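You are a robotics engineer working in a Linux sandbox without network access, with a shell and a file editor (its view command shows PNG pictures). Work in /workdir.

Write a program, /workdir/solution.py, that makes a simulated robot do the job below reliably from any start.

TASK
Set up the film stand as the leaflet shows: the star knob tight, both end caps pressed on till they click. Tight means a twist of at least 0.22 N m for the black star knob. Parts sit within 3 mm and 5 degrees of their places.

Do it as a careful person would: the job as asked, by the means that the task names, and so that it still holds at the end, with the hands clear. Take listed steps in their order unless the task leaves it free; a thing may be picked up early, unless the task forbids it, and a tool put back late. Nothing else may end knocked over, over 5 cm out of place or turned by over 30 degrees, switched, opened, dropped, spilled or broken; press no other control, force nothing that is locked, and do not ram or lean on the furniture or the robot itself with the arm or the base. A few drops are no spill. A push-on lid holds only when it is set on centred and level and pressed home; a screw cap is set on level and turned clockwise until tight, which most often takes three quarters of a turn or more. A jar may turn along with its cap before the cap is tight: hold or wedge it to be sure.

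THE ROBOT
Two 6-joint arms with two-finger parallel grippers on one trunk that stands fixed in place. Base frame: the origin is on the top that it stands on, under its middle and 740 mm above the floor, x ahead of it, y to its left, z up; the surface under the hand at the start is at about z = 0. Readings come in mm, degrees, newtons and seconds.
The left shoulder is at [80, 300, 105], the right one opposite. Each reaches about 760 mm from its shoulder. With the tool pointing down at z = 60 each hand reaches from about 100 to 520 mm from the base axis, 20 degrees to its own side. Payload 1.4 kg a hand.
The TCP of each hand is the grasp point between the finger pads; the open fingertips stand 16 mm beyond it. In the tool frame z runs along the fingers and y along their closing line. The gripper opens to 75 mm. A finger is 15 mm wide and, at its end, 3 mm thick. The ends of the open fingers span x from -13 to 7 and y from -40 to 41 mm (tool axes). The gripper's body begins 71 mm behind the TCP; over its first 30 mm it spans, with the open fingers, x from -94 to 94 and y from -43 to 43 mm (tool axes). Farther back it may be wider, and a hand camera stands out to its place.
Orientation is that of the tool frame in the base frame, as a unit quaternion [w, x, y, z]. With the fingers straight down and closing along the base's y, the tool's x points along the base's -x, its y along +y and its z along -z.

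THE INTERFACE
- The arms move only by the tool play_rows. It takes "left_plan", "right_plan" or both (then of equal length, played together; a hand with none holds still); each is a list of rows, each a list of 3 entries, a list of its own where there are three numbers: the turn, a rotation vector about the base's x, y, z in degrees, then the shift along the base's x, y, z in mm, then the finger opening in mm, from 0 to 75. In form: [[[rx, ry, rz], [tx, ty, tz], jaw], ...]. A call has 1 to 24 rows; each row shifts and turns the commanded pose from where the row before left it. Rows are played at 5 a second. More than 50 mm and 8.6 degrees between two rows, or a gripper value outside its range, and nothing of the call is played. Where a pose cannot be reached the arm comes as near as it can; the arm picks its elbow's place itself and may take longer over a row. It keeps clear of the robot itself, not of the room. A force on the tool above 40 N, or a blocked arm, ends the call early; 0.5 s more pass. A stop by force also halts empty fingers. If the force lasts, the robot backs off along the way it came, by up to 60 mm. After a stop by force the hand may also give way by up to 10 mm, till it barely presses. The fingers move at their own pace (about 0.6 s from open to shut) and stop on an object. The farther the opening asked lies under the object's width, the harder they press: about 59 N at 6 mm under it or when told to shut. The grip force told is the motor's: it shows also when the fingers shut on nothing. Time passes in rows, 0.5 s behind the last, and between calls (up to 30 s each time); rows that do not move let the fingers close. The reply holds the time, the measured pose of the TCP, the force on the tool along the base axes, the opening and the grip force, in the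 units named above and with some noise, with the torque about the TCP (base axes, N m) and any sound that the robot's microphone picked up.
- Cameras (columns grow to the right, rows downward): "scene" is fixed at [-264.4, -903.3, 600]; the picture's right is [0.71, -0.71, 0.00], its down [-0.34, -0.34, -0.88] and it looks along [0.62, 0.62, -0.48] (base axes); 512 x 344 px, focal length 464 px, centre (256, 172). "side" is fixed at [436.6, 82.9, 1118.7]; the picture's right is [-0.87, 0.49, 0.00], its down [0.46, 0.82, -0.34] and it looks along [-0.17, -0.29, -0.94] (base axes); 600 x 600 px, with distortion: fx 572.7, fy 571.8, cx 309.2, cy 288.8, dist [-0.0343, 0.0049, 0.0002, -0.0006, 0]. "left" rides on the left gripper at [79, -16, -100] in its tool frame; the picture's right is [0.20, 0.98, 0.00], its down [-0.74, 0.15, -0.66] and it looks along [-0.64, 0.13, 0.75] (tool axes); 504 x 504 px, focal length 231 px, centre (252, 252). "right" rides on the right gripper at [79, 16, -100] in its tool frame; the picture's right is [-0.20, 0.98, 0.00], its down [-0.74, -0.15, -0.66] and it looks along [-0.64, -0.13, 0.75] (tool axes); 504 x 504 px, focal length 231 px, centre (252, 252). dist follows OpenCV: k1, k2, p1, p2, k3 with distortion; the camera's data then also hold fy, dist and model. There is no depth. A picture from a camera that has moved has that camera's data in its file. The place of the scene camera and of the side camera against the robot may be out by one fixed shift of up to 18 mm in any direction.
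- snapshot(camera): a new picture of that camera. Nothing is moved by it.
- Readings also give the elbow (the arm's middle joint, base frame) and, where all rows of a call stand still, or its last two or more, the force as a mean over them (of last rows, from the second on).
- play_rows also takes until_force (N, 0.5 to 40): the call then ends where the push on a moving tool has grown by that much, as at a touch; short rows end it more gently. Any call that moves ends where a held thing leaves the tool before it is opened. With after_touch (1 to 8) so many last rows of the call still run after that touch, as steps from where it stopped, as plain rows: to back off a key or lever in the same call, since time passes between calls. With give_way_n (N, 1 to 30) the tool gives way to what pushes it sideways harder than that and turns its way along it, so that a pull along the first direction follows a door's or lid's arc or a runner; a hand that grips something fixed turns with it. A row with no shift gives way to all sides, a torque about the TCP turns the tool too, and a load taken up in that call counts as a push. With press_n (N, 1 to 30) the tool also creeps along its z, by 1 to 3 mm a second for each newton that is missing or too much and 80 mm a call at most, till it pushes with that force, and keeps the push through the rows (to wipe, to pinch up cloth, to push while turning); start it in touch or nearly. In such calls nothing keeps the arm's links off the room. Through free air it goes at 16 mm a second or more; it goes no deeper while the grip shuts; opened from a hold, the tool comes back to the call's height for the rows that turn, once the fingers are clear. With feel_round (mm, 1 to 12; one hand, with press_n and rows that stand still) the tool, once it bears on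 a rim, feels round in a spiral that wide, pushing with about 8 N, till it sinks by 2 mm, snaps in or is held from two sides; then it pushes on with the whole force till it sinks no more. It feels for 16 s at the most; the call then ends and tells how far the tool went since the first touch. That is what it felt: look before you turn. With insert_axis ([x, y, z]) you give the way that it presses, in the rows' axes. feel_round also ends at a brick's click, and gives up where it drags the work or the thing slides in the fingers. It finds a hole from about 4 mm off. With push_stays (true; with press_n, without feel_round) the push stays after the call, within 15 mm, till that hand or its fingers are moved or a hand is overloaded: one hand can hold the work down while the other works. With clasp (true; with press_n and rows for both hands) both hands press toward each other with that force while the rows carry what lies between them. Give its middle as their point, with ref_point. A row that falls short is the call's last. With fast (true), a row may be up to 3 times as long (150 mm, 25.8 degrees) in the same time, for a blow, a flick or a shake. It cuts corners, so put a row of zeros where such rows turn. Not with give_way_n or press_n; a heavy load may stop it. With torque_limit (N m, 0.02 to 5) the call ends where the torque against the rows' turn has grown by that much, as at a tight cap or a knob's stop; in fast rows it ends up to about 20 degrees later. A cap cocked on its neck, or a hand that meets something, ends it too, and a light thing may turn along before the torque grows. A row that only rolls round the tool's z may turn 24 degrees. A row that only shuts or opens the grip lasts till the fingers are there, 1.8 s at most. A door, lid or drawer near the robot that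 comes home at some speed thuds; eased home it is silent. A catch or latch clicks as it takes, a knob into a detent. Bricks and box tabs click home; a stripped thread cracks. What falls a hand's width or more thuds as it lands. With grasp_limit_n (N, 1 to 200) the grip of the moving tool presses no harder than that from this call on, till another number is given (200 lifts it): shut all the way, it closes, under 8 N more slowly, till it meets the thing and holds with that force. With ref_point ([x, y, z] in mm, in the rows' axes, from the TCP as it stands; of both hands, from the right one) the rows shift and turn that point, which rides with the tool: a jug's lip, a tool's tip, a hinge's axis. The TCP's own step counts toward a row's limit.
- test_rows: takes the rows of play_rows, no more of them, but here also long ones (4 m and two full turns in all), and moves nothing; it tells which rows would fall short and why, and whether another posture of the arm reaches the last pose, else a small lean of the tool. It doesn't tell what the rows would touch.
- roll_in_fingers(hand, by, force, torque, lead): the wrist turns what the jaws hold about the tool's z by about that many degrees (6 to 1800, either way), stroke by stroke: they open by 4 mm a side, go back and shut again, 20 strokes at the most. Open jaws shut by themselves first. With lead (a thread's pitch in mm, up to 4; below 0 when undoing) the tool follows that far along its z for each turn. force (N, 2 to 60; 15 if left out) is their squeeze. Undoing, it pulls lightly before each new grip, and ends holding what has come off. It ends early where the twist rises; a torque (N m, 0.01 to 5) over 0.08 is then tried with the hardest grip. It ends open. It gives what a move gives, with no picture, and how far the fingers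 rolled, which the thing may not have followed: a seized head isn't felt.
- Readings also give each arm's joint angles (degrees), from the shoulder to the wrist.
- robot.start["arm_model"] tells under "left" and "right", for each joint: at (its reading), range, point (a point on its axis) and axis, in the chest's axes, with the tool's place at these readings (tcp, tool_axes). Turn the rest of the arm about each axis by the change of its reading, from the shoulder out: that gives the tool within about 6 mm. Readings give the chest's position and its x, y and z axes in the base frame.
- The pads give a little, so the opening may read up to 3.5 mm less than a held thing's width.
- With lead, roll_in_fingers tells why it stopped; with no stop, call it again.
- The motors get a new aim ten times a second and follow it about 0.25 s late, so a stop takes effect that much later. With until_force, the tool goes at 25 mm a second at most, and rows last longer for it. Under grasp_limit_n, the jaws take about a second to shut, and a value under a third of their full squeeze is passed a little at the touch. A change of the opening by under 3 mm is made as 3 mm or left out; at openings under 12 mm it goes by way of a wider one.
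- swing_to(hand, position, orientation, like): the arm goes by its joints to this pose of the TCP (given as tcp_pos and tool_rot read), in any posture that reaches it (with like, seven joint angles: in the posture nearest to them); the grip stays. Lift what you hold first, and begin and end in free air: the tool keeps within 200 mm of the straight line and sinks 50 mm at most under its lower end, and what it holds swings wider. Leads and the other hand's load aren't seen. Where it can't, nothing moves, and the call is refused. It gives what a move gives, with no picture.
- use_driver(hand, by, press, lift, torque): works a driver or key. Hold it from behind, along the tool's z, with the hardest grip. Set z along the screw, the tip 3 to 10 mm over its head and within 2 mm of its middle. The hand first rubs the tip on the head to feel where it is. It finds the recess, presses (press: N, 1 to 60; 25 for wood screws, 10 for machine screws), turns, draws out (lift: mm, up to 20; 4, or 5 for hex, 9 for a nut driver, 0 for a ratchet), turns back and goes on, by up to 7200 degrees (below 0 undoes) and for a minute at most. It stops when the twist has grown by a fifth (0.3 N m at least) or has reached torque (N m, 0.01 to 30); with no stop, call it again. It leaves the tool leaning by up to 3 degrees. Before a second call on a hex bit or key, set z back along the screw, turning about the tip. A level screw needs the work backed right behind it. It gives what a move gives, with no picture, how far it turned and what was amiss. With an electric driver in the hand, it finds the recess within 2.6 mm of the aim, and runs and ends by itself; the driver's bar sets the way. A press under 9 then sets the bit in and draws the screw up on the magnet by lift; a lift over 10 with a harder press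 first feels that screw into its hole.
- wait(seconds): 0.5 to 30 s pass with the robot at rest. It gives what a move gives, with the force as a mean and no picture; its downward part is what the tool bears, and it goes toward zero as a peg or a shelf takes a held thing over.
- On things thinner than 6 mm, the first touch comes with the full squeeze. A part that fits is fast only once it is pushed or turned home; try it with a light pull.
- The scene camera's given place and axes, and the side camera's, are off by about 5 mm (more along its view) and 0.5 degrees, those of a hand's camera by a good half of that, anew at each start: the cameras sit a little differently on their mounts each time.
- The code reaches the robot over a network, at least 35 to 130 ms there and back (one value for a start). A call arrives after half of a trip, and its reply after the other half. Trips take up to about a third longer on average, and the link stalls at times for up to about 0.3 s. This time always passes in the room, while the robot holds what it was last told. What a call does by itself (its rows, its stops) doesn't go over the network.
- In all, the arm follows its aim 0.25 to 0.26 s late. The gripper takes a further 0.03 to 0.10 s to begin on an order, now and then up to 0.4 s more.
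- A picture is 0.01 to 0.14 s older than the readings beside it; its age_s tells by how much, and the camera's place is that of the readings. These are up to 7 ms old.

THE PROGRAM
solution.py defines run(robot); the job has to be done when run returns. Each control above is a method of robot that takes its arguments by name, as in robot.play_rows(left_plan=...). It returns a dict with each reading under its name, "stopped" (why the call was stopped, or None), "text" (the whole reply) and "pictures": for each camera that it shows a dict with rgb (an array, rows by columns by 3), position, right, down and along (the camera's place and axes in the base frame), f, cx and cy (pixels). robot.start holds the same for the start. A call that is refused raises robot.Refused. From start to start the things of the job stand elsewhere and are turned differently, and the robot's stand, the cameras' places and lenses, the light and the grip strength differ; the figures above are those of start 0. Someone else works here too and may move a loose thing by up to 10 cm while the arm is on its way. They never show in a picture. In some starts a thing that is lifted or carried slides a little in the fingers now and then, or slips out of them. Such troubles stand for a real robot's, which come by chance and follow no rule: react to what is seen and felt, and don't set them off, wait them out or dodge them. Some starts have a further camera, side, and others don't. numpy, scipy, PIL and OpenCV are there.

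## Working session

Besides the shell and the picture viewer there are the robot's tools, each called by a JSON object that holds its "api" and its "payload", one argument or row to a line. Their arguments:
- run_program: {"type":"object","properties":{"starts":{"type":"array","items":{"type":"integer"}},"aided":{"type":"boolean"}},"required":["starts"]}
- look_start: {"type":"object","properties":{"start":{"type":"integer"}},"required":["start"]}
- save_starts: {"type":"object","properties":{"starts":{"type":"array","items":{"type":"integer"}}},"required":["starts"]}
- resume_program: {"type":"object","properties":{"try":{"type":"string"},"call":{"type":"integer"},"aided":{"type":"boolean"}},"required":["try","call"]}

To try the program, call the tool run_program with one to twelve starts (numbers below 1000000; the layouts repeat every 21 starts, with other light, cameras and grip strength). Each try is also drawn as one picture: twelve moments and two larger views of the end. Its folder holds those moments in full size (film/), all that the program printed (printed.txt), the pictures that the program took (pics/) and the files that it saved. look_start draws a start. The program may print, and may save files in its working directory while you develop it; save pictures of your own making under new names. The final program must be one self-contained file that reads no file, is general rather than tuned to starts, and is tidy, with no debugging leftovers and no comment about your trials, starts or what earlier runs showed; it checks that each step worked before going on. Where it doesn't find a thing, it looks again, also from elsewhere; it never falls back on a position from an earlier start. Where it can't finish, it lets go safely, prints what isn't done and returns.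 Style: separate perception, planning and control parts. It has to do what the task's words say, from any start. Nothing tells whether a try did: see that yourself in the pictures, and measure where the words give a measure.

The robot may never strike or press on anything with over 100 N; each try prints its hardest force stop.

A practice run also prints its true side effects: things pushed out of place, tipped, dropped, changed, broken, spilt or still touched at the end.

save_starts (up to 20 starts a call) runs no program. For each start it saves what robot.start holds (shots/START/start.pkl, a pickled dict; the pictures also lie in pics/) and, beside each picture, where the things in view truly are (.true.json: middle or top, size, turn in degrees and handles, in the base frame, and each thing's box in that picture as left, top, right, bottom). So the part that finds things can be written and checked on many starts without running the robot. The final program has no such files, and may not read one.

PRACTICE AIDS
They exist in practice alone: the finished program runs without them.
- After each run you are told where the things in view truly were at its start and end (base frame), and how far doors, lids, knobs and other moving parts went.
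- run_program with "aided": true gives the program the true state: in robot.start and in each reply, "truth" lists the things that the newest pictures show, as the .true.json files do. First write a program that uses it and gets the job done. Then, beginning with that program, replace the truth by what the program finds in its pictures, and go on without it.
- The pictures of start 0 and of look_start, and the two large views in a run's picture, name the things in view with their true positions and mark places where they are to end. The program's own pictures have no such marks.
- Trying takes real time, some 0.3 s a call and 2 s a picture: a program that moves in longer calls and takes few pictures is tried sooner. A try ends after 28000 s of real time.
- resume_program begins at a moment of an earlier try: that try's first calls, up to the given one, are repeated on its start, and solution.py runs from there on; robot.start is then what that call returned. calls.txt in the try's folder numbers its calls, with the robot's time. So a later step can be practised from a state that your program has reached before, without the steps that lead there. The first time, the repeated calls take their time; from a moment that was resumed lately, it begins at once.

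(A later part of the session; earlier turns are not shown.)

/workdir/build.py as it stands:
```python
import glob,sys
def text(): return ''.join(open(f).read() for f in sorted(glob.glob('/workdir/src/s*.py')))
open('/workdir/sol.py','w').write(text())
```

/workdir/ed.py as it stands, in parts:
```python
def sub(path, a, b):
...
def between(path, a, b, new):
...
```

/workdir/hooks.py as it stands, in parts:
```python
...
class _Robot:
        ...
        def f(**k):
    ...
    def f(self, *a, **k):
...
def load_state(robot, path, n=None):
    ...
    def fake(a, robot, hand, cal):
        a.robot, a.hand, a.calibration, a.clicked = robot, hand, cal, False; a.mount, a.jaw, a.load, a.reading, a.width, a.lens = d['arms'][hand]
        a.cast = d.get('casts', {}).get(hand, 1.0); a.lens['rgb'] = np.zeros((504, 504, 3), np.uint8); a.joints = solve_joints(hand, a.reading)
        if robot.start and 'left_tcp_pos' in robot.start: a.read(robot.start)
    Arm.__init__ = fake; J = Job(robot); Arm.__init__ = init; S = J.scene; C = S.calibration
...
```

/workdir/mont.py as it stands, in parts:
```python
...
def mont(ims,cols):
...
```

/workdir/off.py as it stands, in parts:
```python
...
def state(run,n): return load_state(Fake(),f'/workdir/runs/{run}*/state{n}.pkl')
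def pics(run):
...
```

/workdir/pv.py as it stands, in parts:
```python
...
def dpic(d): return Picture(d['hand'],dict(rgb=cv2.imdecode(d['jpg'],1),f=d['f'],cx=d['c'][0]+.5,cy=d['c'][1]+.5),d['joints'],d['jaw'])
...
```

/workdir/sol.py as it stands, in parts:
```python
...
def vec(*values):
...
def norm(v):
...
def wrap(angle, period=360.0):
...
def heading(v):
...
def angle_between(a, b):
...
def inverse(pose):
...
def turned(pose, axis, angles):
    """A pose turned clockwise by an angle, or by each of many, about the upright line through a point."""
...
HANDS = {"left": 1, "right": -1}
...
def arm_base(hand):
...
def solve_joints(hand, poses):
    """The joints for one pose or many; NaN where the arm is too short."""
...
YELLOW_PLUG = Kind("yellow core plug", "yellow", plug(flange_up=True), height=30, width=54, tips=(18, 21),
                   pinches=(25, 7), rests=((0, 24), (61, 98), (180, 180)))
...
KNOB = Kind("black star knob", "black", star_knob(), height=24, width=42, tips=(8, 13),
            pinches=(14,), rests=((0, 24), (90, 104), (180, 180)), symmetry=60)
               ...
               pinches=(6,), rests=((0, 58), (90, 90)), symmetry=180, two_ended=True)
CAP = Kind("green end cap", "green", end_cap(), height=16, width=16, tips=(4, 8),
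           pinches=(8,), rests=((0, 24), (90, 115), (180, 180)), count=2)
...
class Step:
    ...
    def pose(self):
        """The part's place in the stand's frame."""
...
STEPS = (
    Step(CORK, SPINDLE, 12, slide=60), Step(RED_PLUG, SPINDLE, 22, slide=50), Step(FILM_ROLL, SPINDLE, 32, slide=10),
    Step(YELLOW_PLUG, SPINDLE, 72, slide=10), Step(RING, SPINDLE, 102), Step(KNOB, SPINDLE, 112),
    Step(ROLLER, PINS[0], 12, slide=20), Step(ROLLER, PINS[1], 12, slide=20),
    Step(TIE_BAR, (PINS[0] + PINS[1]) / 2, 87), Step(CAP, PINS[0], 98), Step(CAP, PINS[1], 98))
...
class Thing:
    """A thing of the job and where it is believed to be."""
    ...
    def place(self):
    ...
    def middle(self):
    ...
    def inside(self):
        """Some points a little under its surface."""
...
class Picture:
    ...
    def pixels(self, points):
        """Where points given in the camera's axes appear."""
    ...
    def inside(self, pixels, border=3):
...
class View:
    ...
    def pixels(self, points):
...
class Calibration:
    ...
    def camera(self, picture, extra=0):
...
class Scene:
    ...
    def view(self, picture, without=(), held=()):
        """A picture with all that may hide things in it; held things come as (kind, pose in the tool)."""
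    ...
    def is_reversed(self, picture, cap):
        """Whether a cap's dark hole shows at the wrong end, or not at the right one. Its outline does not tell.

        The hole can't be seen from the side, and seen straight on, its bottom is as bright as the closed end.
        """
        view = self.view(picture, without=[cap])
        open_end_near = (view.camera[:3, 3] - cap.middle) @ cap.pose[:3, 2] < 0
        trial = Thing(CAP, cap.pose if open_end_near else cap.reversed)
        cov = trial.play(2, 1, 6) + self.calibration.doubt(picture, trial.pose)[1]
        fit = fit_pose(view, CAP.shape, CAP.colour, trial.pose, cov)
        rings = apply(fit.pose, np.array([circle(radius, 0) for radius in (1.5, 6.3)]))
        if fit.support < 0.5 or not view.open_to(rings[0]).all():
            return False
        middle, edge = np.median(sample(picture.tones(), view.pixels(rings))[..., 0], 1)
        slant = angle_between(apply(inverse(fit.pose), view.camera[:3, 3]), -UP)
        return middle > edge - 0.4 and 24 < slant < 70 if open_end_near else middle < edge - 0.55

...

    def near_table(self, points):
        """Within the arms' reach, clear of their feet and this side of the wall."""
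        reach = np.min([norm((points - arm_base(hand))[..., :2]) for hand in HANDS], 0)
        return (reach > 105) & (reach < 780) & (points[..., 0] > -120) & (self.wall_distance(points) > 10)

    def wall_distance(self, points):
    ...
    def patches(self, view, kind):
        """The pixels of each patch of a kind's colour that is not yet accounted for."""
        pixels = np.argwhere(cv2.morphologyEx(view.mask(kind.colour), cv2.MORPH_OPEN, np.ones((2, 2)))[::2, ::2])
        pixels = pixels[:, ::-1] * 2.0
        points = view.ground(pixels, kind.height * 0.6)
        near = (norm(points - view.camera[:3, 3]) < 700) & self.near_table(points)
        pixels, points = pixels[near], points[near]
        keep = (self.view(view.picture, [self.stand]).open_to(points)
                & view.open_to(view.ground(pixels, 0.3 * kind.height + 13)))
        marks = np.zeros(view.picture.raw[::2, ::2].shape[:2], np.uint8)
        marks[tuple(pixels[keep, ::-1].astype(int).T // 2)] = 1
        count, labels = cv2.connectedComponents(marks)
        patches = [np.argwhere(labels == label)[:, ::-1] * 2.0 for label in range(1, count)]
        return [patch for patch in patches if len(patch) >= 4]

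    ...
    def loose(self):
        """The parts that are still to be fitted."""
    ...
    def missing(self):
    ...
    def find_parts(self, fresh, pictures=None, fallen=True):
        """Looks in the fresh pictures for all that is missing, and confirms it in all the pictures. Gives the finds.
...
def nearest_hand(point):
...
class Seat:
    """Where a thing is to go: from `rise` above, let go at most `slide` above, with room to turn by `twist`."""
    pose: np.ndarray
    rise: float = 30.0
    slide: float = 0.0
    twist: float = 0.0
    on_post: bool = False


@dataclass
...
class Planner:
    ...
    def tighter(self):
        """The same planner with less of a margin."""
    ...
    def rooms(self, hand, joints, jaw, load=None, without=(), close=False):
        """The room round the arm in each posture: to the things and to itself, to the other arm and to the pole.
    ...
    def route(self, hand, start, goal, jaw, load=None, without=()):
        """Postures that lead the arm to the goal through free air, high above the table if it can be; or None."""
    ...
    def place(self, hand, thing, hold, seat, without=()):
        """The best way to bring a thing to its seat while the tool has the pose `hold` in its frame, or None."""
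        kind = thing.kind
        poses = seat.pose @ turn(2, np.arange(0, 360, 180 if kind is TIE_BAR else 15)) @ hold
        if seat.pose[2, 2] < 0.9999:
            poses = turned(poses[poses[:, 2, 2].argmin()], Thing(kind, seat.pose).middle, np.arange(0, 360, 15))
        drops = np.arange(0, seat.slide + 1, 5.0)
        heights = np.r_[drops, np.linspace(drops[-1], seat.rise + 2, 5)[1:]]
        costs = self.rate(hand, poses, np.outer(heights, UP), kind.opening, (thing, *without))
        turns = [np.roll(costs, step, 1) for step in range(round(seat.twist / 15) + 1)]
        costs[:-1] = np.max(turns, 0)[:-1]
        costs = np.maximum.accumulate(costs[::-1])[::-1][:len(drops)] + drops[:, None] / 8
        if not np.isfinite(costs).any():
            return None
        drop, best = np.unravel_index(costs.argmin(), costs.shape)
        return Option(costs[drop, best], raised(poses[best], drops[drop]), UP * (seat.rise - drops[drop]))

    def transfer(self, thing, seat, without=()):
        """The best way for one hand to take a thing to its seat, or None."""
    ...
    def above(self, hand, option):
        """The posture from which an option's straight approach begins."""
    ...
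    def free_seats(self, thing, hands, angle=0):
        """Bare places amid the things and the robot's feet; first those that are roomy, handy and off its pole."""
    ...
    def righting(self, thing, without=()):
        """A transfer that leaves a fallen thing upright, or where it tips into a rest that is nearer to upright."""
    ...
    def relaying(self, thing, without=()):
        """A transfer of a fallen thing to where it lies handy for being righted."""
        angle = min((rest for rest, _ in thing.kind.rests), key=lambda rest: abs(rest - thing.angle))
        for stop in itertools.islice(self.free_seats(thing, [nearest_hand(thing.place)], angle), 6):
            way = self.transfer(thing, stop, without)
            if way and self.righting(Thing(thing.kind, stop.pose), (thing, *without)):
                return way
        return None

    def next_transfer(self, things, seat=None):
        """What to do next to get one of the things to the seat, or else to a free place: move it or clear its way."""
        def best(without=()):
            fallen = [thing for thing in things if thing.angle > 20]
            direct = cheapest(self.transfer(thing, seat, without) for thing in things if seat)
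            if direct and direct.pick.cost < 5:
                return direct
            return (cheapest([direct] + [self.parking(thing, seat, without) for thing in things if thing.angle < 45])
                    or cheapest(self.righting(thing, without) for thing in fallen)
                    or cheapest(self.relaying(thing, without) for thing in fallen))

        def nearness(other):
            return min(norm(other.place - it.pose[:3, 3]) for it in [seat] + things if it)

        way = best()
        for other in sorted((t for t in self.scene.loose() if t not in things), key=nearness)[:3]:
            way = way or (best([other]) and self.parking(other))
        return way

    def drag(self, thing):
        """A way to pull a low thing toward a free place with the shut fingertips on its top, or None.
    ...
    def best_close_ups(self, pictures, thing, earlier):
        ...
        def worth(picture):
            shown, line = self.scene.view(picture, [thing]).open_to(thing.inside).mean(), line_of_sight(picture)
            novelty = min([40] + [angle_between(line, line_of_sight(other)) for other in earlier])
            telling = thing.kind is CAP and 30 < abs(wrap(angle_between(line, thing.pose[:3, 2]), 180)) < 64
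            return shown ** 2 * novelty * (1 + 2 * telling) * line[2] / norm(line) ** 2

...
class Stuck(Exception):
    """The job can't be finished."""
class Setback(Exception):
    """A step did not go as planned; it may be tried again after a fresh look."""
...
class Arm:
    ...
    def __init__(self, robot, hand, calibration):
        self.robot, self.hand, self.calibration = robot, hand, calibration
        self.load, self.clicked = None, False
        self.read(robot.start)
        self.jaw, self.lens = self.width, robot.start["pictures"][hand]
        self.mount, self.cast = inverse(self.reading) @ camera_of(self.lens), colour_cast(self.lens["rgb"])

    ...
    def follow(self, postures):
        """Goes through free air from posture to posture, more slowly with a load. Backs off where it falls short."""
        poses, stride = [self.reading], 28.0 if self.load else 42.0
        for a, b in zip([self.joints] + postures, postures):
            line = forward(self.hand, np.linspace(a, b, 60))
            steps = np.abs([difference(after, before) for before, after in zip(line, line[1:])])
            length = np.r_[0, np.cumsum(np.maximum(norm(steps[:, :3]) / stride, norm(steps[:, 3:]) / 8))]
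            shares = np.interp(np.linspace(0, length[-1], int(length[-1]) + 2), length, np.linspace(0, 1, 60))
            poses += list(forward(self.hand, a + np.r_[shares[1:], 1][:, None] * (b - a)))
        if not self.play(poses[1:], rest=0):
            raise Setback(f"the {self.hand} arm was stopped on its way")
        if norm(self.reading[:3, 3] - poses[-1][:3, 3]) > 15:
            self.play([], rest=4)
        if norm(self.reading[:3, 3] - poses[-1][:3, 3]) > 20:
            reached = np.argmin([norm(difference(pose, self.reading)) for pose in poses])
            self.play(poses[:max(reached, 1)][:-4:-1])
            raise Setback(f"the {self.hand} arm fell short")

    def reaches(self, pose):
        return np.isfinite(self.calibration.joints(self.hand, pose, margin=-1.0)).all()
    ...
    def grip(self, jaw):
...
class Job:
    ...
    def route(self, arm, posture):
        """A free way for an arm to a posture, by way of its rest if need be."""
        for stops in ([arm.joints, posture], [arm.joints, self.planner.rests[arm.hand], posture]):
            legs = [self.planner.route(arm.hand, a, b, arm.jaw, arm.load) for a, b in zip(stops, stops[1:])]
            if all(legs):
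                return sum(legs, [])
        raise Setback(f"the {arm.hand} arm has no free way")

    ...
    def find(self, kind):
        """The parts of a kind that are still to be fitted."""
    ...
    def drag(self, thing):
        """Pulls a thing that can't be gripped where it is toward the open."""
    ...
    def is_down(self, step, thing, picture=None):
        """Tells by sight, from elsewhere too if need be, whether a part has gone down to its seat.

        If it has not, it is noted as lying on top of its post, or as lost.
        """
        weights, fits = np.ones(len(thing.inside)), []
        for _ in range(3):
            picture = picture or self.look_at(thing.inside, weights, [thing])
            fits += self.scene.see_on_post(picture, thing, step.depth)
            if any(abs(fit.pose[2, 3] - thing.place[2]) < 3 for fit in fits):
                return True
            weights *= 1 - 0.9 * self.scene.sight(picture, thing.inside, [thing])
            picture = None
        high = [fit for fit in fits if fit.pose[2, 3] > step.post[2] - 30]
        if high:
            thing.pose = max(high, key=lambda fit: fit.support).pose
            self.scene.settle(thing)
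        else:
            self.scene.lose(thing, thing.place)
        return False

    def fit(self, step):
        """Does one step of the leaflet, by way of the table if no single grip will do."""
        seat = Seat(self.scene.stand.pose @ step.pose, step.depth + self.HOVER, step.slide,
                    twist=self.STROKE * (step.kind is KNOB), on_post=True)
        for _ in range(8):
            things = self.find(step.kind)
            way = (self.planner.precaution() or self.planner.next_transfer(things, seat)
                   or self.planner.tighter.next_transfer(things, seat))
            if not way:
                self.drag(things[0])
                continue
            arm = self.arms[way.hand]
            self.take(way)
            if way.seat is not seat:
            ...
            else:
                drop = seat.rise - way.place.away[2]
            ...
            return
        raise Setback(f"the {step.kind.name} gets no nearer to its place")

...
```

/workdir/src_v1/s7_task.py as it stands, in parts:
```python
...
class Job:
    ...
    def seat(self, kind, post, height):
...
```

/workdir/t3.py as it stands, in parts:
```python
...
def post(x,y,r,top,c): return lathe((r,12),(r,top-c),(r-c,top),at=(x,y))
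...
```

View /workdir/view/a.png

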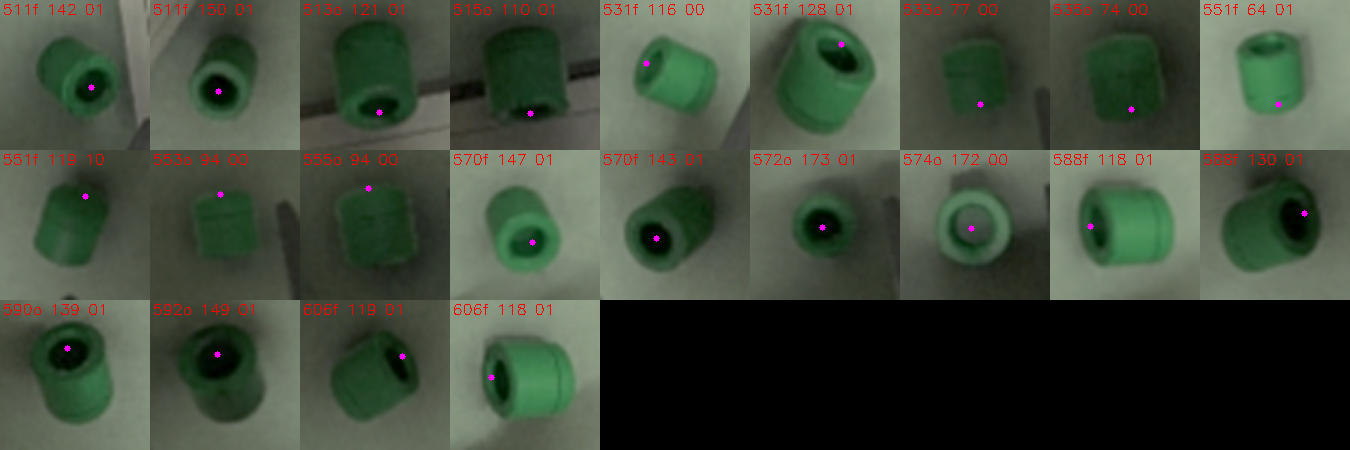

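```bash
cd /workdir; for s in 727 728; do echo == $s; grep "PLAN\|SETBACK\|parts.*cap \[\|DROP" runs/067_start$s/log.txt | awk '/cap/' | cut -c1-150 | sed 's/green end //g' | tail -24; done; grep "^\[[0-9]* [0-9]*s\] real" runs/067_start72*/log.txt | cut -c6-
```

```text
== 727
[454 858s] SETBACK the cap slipped out of the fingers
[458 864s] parts 12 [] | cap [374. -53.   8.] a0 q0.90 TRUE [373.0, -51.0, 8.0] a180
[463 877s] parts 12 [] | cap [375. -49.   8.] a180 q0.96 TRUE [373.0, -51.0, 8.0] a180 | again
[463 877s] PLAN cap [281.09 142.47   0.  ] left tilt 16 cost 3.3 lift 21/21 back 0 skew 0 from 0deg/tool 16
[490 913s] PLAN cap [372.96 -49.43  15.9 ] left tilt 32 cost 7.6 lift 30/30 back 0 skew 0.0 from 180deg/tool 46 PARK [256.72  16.01  10.64] 
[509 961s] parts 12 [] | cap [250.  15.   8.] a90 q0.94 TRUE [249.0, 13.0, 8.0] a90 | again
[509 961s] PLAN cap [244.27   9.3    7.68] left tilt 48 cost 9.5 lift 30/30 back 0 skew 0.0 from 90deg/tool 30 PARK [248.57 -20.85   1.52] a
[529 1008s] parts 12 [] | cap [252. -17.   8.] a0 q0.95 TRUE [250.0, -22.0, 8.0] a0 | again
[529 1008s] PLAN cap [252.13 -17.01   0.  ] left tilt 8 cost 2.3 lift 21/21 back 0 skew 0 from 0deg/tool 8
[540 1029s] DROP cap [371. 121. 131.]
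[542 1033s] SETBACK the cap slipped out of the fingers
[550 1050s] PLAN cap [393.91 167.27 109.33] left tilt 16 cost 2.7 lift 21/21 back 0 skew 0 from 0deg/tool 16
[552 1055s] SETBACK the cap is not where it was
[559 1070s] PLAN cap [391.34 167.98 108.61] left tilt 16 cost 2.9 lift 21/21 back 0 skew 0 from 0deg/tool 16
[561 1074s] SETBACK the cap is not where it was
[567 1088s] PLAN cap [393.77 167.43 107.36] left tilt 16 cost 3.4 lift 21/21 back 0 skew 0 from 0deg/tool 16
[569 1094s] SETBACK the cap is not where it was
[576 1108s] PLAN cap [394.15 167.95 107.51] left tilt 16 cost 4.3 lift 21/21 back 0 skew 0 from 0deg/tool 16
[578 1112s] SETBACK the cap is not where it was
[585 1128s] PLAN cap [391.79 167.18 107.95] left tilt 16 cost 3.9 lift 21/21 back 0 skew 0 from 0deg/tool 16
[588 1135s] SETBACK the cap is not where it was
[598 1156s] parts 12 [] | cap [361.  99.   8.] a90 q0.91 TRUE [358.0, 96.0, 8.0] a0
[602 1165s] parts 12 [] | cap [362. 100.   8.] a0 q0.95 TRUE [358.0, 96.0, 8.0] a0 | again
[602 1165s] PLAN cap [362.35  99.87   0.  ] left tilt 8 cost 3.1 lift 21/21 back 0 skew 0 from 0deg/tool 8
== 728
[591 1167s] SETBACK the cap lies the other way round
[592 1170s] PLAN cap [362.67 104.82   7.83] left tilt 6 cost 2.1 lift 30/30 back 0 skew 0.0 from 90deg/tool 6 PARK [365.66  93.28   7.68] at
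[611 1203s] parts 12 [] | cap [369. 103.   8.] a90 q0.97 TRUE [372.0, 103.0, 8.0] a90 | again
[611 1203s] PLAN cap [362.24 107.24   7.68] left tilt 6 cost 2.1 lift 30/30 back 0 skew 0.0 from 90deg/tool 6 PARK [365.66  93.28   7.68] at
[631 1242s] parts 12 [] | cap [368. 103.   8.] a90 q0.98 TRUE [372.0, 103.0, 8.0] a90 | again
[631 1242s] PLAN cap [375.03  98.79   7.68] left tilt 32 cost 7.7 lift 30/30 back 0 skew 0.0 from 90deg/tool 46 PARK [369.1   98.6    1.52] 
[634 1254s] SETBACK the cap lies the other way round
[635 1256s] PLAN cap [361.5  104.69   8.  ] left tilt 6 cost 2.1 lift 30/30 back 0 skew 0.0 from 90deg/tool 6 PARK [365.66  93.28   7.68] at
[654 1288s] parts 12 [] | cap [368. 102.   8.] a90 q0.95 TRUE [371.0, 102.0, 8.0] a90 | again
[654 1288s] PLAN cap [361.01 106.73   7.68] left tilt 6 cost 2.1 lift 30/30 back 0 skew 0.0 from 90deg/tool 6 PARK [365.66  93.28   7.68] at
[674 1325s] parts 12 [] | cap [367. 102.   8.] a90 q0.98 TRUE [371.0, 102.0, 8.0] a90 | again
[674 1325s] PLAN cap [360.74 106.7    7.68] left tilt 6 cost 2.1 lift 30/30 back 0 skew 0.0 from 90deg/tool 6 PARK [365.66  93.28   7.68] at
[694 1362s] parts 12 [] | cap [369. 102.   8.] a90 q0.98 TRUE [372.0, 102.0, 8.0] a90 | again
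[694 1362s] PLAN cap [361.97 106.48   7.68] left tilt 6 cost 2.1 lift 30/30 back 0 skew 0.0 from 90deg/tool 6 PARK [365.66  93.28   7.68] at
[714 1399s] parts 12 [] | cap [368. 102.   8.] a90 q0.98 TRUE [372.0, 102.0, 8.0] a90 | again
[714 1399s] PLAN cap [374.87  98.05   7.68] left tilt 32 cost 7.7 lift 30/30 back 0 skew 0.0 from 90deg/tool 46 PARK [369.1   98.6    1.52] 
[717 1410s] SETBACK the cap lies the other way round
[718 1413s] PLAN cap [361.9  104.58   8.12] left tilt 6 cost 2.1 lift 30/30 back 0 skew 0.0 from 90deg/tool 6 PARK [365.66  93.28   7.68] at
[726 1430s] SETBACK the cap slipped out of the fingers
[731 1439s] parts 12 [] | cap [342. 123.   8.] a90 q0.91 TRUE [343.0, 121.0, 8.0] a90
[737 1454s] parts 12 [] | cap [342. 121.   8.] a90 q0.89 TRUE [343.0, 121.0, 8.0] a90 | again
[737 1454s] PLAN cap [348.31 116.14   7.68] left tilt 32 cost 7.8 lift 30/30 back 0 skew 0.0 from 90deg/tool 46 PARK [369.1   98.6    1.52] 
[757 1498s] parts 12 [] | cap [370. 105.   8.] a0 q0.98 TRUE [373.0, 102.0, 8.0] a0 | again
[757 1498s] PLAN cap [370.35 104.55   0.  ] right tilt 16 cost 3.3 lift 21/21 back 0 skew 0 from 0deg/tool 16
067_start720/log.txt:[200 398s] real 463 cpu 79 MB 216
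067_start721/log.txt:[579 1152s] real 1232 cpu 243 MB 184
067_start722/log.txt:[271 573s] real 889 cpu 276 MB 189
067_start723/log.txt:[520 978s] real 1066 cpu 212 MB 189
067_start724/log.txt:[582 1128s] real 1344 cpu 299 MB 220
067_start725/log.txt:[545 1021s] real 1046 cpu 195 MB 214
067_start726/log.txt:[2624 7100s] real 7460 cpu 4468 MB 185
067_start727/log.txt:[628 1201s] real 1377 cpu 287 MB 197
067_start728/log.txt:[782 1535s] real 1501 cpu 346 MB 201
067_start729/log.txt:[720 1573s] real 1904 cpu 723 MB 180
```

```bash
cd /workdir; python t83.py 067_start728 611 585 720; cp view/a.png view/b.png; python pv.py 067_start727 240 544c 546c 548c 550c 552o 559c 561o 569o 578o 588o 590c 592c > /dev/null; python -c "
import cv2,numpy as np
a=cv2.imread('view/a.png'); b=cv2.imread('view/b.png'); w=max(a.shape[1],b.shape[1])
cv2.imwrite('view/a.png',np.vstack([cv2.copyMakeBorder(x,0,6,0,w-x.shape[1],0) for x in (b,a)]))"; grep "^\[54[2-9] \|^\[55[0-2] " runs/067_start727/log.txt | cut -c1-140 | grep -v STATE
```

```text
[542 1033s] SETBACK the green end cap slipped out of the fingers
[542 1033s] LOSE green end cap [390.26 170.11 140.12]
[544 1036s]    l 4 [ 0.1  0.3 40. ] {'until_force': 15} [391.4, 171.4, 178.9] F [-2.5, 0.8, -2.1] M [-0.01, -0.03, 0.0] w 15.0 []
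[546 1041s] look left [ -36.    1.   79.   75.    0. -108.]
[546 1041s] seat 0 green end cap s0.45 sh0.88 n22 [ 0.2 -3.4  4.9]
[546 1041s] seat 10.0 green end cap s0.44 sh1.00 n25 [ 0.6 -2.6 10.8]
[548 1047s] look left [-18.  20.  60.  70.   0.  60.]
[548 1047s] seat 0 green end cap s0.28 sh1.00 n29 [-2.1  0.5 -0.9]
[548 1047s] seat 10.0 green end cap s0.24 sh1.00 n29 [-2.5 -1.   2.5]
[550 1050s] look left [ -1.  -1.  81.  74.   1. 108.]
[550 1050s] seat 0 green end cap s0.18 sh1.00 n22 [-1.7 -1.6  2.7]
[550 1050s] seat 10.0 green end cap s0.57 sh1.00 n23 [ 2.7 -3.5 11.3]
[550 1050s] PLAN green end cap [393.91 167.27 109.33] left tilt 16 cost 2.7 lift 21/21 back 0 skew 0 from 0deg/tool 16
[552 1055s] obs green end cap None [393.9 167.3 109.3]
[552 1055s] LOSE green end cap [393.91 167.27 109.33]
[552 1055s] SETBACK the green end cap is not where it was
```

View /workdir/view/a.png

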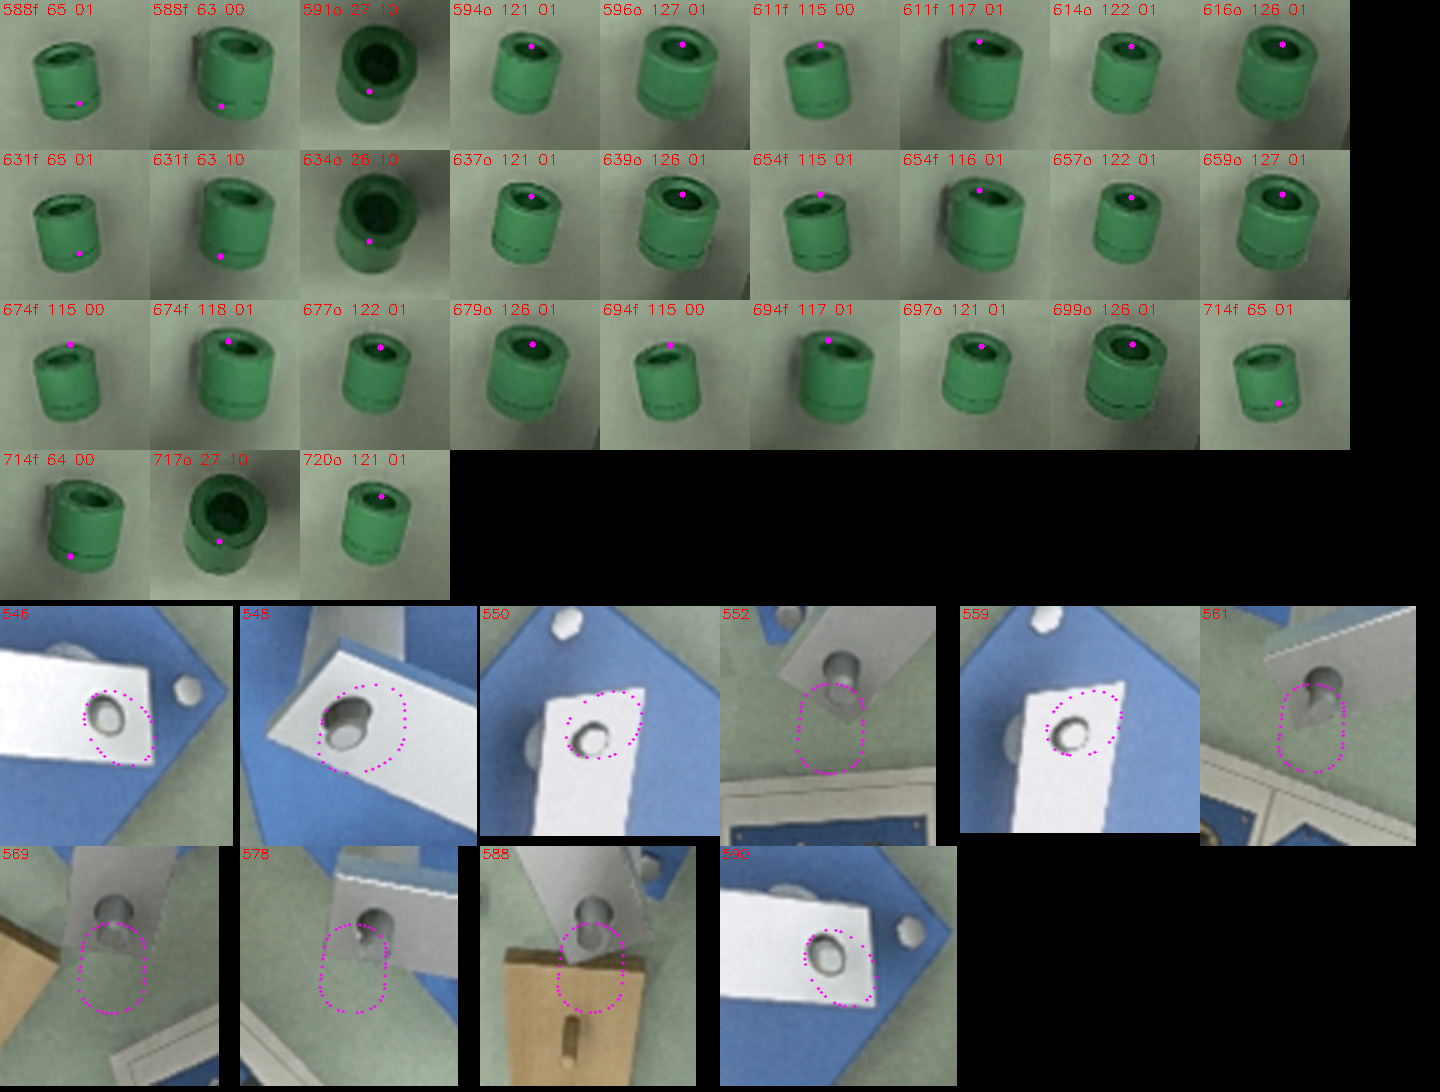

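```bash
cd /workdir; cat > e86.py <<'EOF'
from ed import *
sub('4','''        The hole can't be seen from the side, and seen straight on, its bottom is as bright as the closed end.
''','''        Seen straight on or nearly from the side, the hole may be as bright as the closed end.
''')
sub('4','24 < slant < 70','26 < slant < 56')
sub('5','30 < abs(wrap(angle_between(line, thing.pose[:3, 2]), 180)) < 64','30 < abs(wrap(angle_between(line, thing.pose[:3, 2]), 180)) < 54')
sub('7','''        high = [fit for fit in fits if fit.pose[2, 3] > step.post[2] - 30]
''','''        high = [fit for fit in fits if fit.pose[2, 3] > step.post[2] - 30 and fit.tint > 0.1]
''')
sub('7','''        for _ in range(8):
            things = self.find(step.kind)''','''        for _ in range(14):
            things = self.find(step.kind)''')
sub('7','''raise Setback(f"the {step.kind.name} gets no nearer to its place")''','''raise Stuck(f"the {step.kind.name} gets no nearer to its place")''')
sub('5','''    """Where a thing is to go: from `rise` above, let go at most `slide` above, with room to turn by `twist`."""
''','''    """Where a thing is to go: from `rise` above, let go at most `slide` above, with room to turn by `twist`.

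    A thing that is not upright there may be turned by any of the `yaws`.
    """
''')
sub('5','''    on_post: bool = False
''','''    on_post: bool = False
    yaws: tuple = tuple(range(0, 360, 15))
''')
sub('5','Thing(kind, seat.pose).middle, np.arange(0, 360, 15))','Thing(kind, seat.pose).middle, vec(*seat.yaws))')
between('5','''        for stop in itertools.islice(self.free_seats(thing, [nearest_hand(thing.place)], angle), 6):''','''    def next_transfer''','''        stops = itertools.islice(self.free_seats(thing, [nearest_hand(thing.place)], angle), 4)
        for stop, yaw in itertools.product(stops, (0, 180, 45, 225, 135, 315)):
            way = self.transfer(thing, replace(stop, yaws=(yaw,)), without)
            if way and self.righting(Thing(thing.kind, way.place.pose @ inverse(way.grip.pose)), (thing, *without)):
                return way
        return None

''')
EOF
python e86.py; cat > t85.py <<'EOF'
from off import *
import time
for run,n in (('067_start726',624),('067_start728',611),('066_start65',None)):
    if n is None: n=max(int(f.split('state')[-1][:-4]) for f in glob.glob(f'runs/{run}/state*'))
    J,_=state(run,n); S=J.scene; t=[t for t in S.loose() if t.kind is CAP and t.angle>20][0]
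    t0=time.time(); r=J.planner.righting(t); print(run,t.middle.round(),round(heading(t.pose[:,2])),'righting',r and r.cost,round(time.time()-t0,1))
    t0=time.time(); w=J.planner.relaying(t); p=w.place.pose@inverse(w.grip.pose); print(' relaying',w.hand,w.cost,p[:3,3].round(),round(heading(p[:,2])),round(time.time()-t0,1))
    for yaw in range(0,360,30):
        m=Thing(CAP,p).middle; r=J.planner.righting(Thing(CAP,turned(p,m,yaw)),(t,)); print(yaw, r and (r.hand[0],round(float(r.cost),1)),end='; ')
    print()
J,_=state('067_start722',243); S=J.scene; P=J.planner; arm=J.arms['right']; t=[t for t in S.loose() if t.kind is KNOB][0]
step=STEPS[5]; seat = Seat(S.stand.pose @ step.pose, step.depth + J.HOVER, step.slide, twist=J.STROKE, on_post=True)
w=P.next_transfer([t],seat); goal=P.above('right',w.pick); R=P.route('right',arm.joints,goal,59); print(np.round([arm.joints]+R)); print(P.rooms('right',np.array([arm.joints]+R),59).round())
for n in (246,247):
    J2,_=state('067_start722',n); q=J2.arms['right'].joints; print(q.round(),J2.planner.rooms('right',q[None],59).round().T, J2.planner.route('right',q,goal,59), J2.planner.route('right',goal,P.rests['right'],59))
EOF
python t85.py 2>&1 | grep -v PLAN
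```

```text
067_start726 [ 310. -240.    8.] 15 righting None 3.8
 relaying right 3.163657474998492 [ 312. -248.    8.] 103 40.8
0 ('r', 7.7); 30 ('l', 11.8); 60 None; 90 None; 120 None; 150 None; 180 ('r', 10.3); 210 ('r', 8.0); 240 ('r', 9.1); 270 ('r', 8.4); 300 ('r', 9.0); 330 ('r', 7.9); 
067_start728 [369. 103.   8.] -33 righting None 6.1
 relaying left 2.578967945625104 [366.  93.   8.] 57 4.0
0 ('l', 8.0); 30 None; 60 None; 90 None; 120 ('r', 8.1); 150 ('r', 8.3); 180 ('r', 7.7); 210 ('l', 8.0); 240 ('l', 8.3); 270 ('l', 7.7); 300 ('l', 8.3); 330 ('l', 7.9); 
066_start65 [530. 361.   8.] -7 righting None 0.6
 relaying left 3.1091563517300838 [512. 412.   8.] 105 4.3
0 ('l', 8.8); 30 None; 60 None; 90 None; 120 None; 150 None; 180 ('l', 8.6); 210 ('l', 8.8); 240 ('l', 9.9); 270 ('l', 8.4); 300 ('l', 7.4); 330 ('l', 8.4); 
[[ 127.  -28.  145.   23.   -3.   53.]
 [ 140.  -19.  137.   24.  -11.   43.]
 [ 136.    4.  112.   70.  -41. -101.]]
[[ 20.  54.  23.]
 [283. 307. 260.]
 [ 25.  56.  21.]]
[ 136.    3.  104.   80.  -40. -102.] [[ 14. 246.  11.]] [array([ 136.17,    4.32,  111.76,   70.18,  -40.79, -101.08])] [array([155.25, -33.65,  83.03,  68.57,   9.56, -96.62]), array([  0., -25.,  88.,  86.,   0.,   0.])]
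[ 136.    3.   99.   85.  -40. -101.] [[  6. 239.   5.]] [array([ 136.17,    4.32,  111.76,   70.18,  -40.79, -101.08])] [array([155.25, -33.65,  83.03,  68.57,   9.56, -96.62]), array([  0., -25.,  88.,  86.,   0.,   0.])]
```

```bash
cd /workdir; cat > e87.py <<'EOF'
from ed import *
sub('5','''angle), 4)
        for stop, yaw in itertools.product(stops, (0, 180, 45, 225, 135, 315)):''','''angle), 4)
        for stop, yaw in itertools.product(stops, (270, 315, 225, 0, 180)):''')
sub('5','''        """A transfer of a fallen thing to where it lies handy for being righted."""''','''        """A transfer of a fallen thing to where it lies handy for being righted: best with its top toward the arm."""''')
between('7','''        """A free way for an arm to a posture, by way''','''            legs = ''','''        """A free way for an arm to a posture; if need be by way of its rest, and of where its last way ended."""
        for via in ([], [self.planner.rests[arm.hand]], [arm.arrival, self.planner.rests[arm.hand]]):
            stops = [arm.joints, *via, posture]
''')
sub('6','''        self.jaw, self.lens = self.width, robot.start["pictures"][hand]
''','''        self.jaw, self.arrival, self.lens = self.width, self.joints, robot.start["pictures"][hand]
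''')
sub('6','''            raise Setback(f"the {self.hand} arm fell short")
''','''            raise Setback(f"the {self.hand} arm fell short")
        self.arrival = postures[-1]
''')
sub('h','a.joints = solve_joints(hand, a.reading)\n','a.arrival = a.joints = solve_joints(hand, a.reading)\n')
EOF
python e87.py; grep "PLAN\|SETBACK\|parts\|DROP\|look" runs/067_start720/log.txt | tail -38 | cut -c1-130 | head -12; cat > t86.py <<'EOF'
from pv import *
import time
for run,n in (('067_start726',624),('067_start728',611)):
    J,_=state(run,n); S=J.scene; t=[t for t in S.loose() if t.kind is CAP and t.angle>20][0]
    t0=time.time(); w=J.planner.relaying(t); p=w.place.pose@inverse(w.grip.pose); print(' relaying',w.hand,w.cost,p[:3,3].round(),round(heading(p[:,2])),round(time.time()-t0,1))
ns=sorted(int(f.split('state')[-1][:-4]) for f in glob.glob(f'runs/067_start720/state*')); print(ns)
J,_=state('067_start720',ns[-2]); S=J.scene
S.near_table=lambda points: (lambda reach:(reach > 55) & (reach < 780) & (points[..., 0] > -120) & (S.wall_distance(points) > 10))(np.min([norm((points - arm_base(hand))[..., :2]) for hand in HANDS], 0))
P=[]; ims=[]
for d in pics('067_start720'):
    if d['tag']=='look' and d['n']>ns[-2]:
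        p=dpic(d); P.append(p); v=S.view(p); c=v.pixels(vec(120,-248,20)[None])
        if p.inside(c)[0]: ims.append(cv2.resize(cv2.getRectSubPix(p.raw,(120,120),tuple(map(float,c[0])))[...,::-1],(300,300)))
        if YELLOW_PLUG in S.missing(): S.find_parts([p],P)
cv2.imwrite('view/a.png',mont(ims,5))
t=S.things[-1]; step=STEPS[3]; seat = Seat(S.stand.pose @ step.pose, step.depth + J.HOVER, step.slide, on_post=True)
if t.kind is YELLOW_PLUG: J.planner.next_transfer([t],seat); J.planner.tighter.next_transfer([t],seat); J.planner.drag(t)
EOF
python t86.py
```

```text
[136 231s] PLAN yellow core plug [ 248.57 -269.34    0.  ] right tilt 8 cost 2.7 lift 65/65 back 0 skew 0 from 0deg/tool 8
[144 241s] DROP yellow core plug [ 307. -238.  171.]
[146 247s] SETBACK the yellow core plug slipped out of the fingers
[149 252s] look right [ 36.  -0.  80.  75.   0. 107.]
[152 260s] look right [   0.   -0.   80.   75.   -0. -107.]
[155 269s] look right [ 36.  -0.  80.  75.   0. 107.]
[157 276s] look right [ 18.  -0.  81.  75.  -0. -60.]
[157 276s] parts 11 ['yellow core plug']
[160 283s] look left [-54.  20.  60.  70.   0. -60.]
[160 283s] parts 11 ['yellow core plug']
[163 292s] look right [ 18.  -0.  80.  76.  -0. 108.]
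[163 292s] parts 11 ['yellow core plug']
 relaying right 3.86016061653382 [ 318. -238.    8.] -167 28.0
 relaying left 3.871788445883296 [377.  96.   8.] 147 5.9
[52, 60, 73, 81, 85, 88, 94, 102, 115, 123, 136, 144, 147, 198]
[147 0s] parts 11 ['yellow core plug']
[147 0s] parts 12 [] | yellow core plug [ 122. -250.   21.] a61 q0.57 
[147 0s] PLAN None
[147 0s] PLAN yellow core plug [ 134.87 -249.53   13.68] right tilt 18 cost 16.1 lift 30/30 back 0 skew 0.0 from 61deg/tool 23 PARK [261.28  13.3   13.68] at 61deg
[147 0s] PLAN drag yellow core plug [ 122. -250.   21.] ('left', array([42., 27.,  0.]), 60)
```

View /workdir/view/a.png

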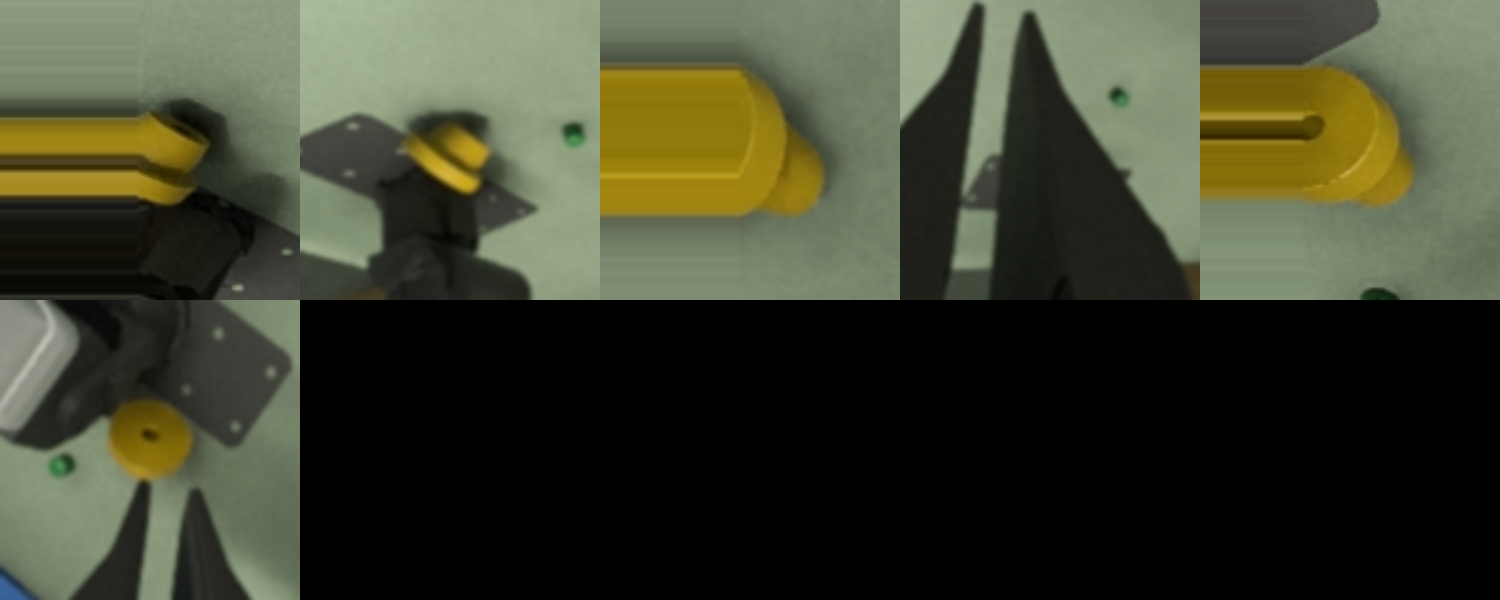

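```bash
cd /workdir; cat > e88.py <<'EOF'
from ed import *
sub('4','''    def near_table(self, points):''','''    def near_table(self, points, off_feet=55):''')
sub('4','(reach > 105) &','(reach > off_feet) &')
sub('4','''        near = (norm(points - view.camera[:3, 3]) < 700) & self.near_table(points)
''','''        like_robot = kind.colour in ("black", "dusky", "pale")
        near = (norm(points - view.camera[:3, 3]) < 700) & self.near_table(points, 105 if like_robot else 55)
''')
EOF
python e88.py; python build.py; awk 'length>120{print FILENAME": "FNR}' sol.py; cp sol.py final_v3.py; cp sol.py solution.py; python -c "import solution"; rm -rf src_v7; cp -r src src_v7; python - <<'EOF'
from off import *
J,_=state('067_start722',247); a=J.arms['right']; a.arrival=vec(136.17,4.32,111.76,70.18,-40.79,-101.08)
print(np.round(J.route(a,J.planner.rests['right'])))
EOF
```

```text
[[ 136.    4.  112.   70.  -41. -101.]
 [ 155.  -34.   83.   69.   10.  -97.]
 [   0.  -25.   88.   86.    0.    0.]
 [   0.  -25.   88.   86.    0.    0.]]
```

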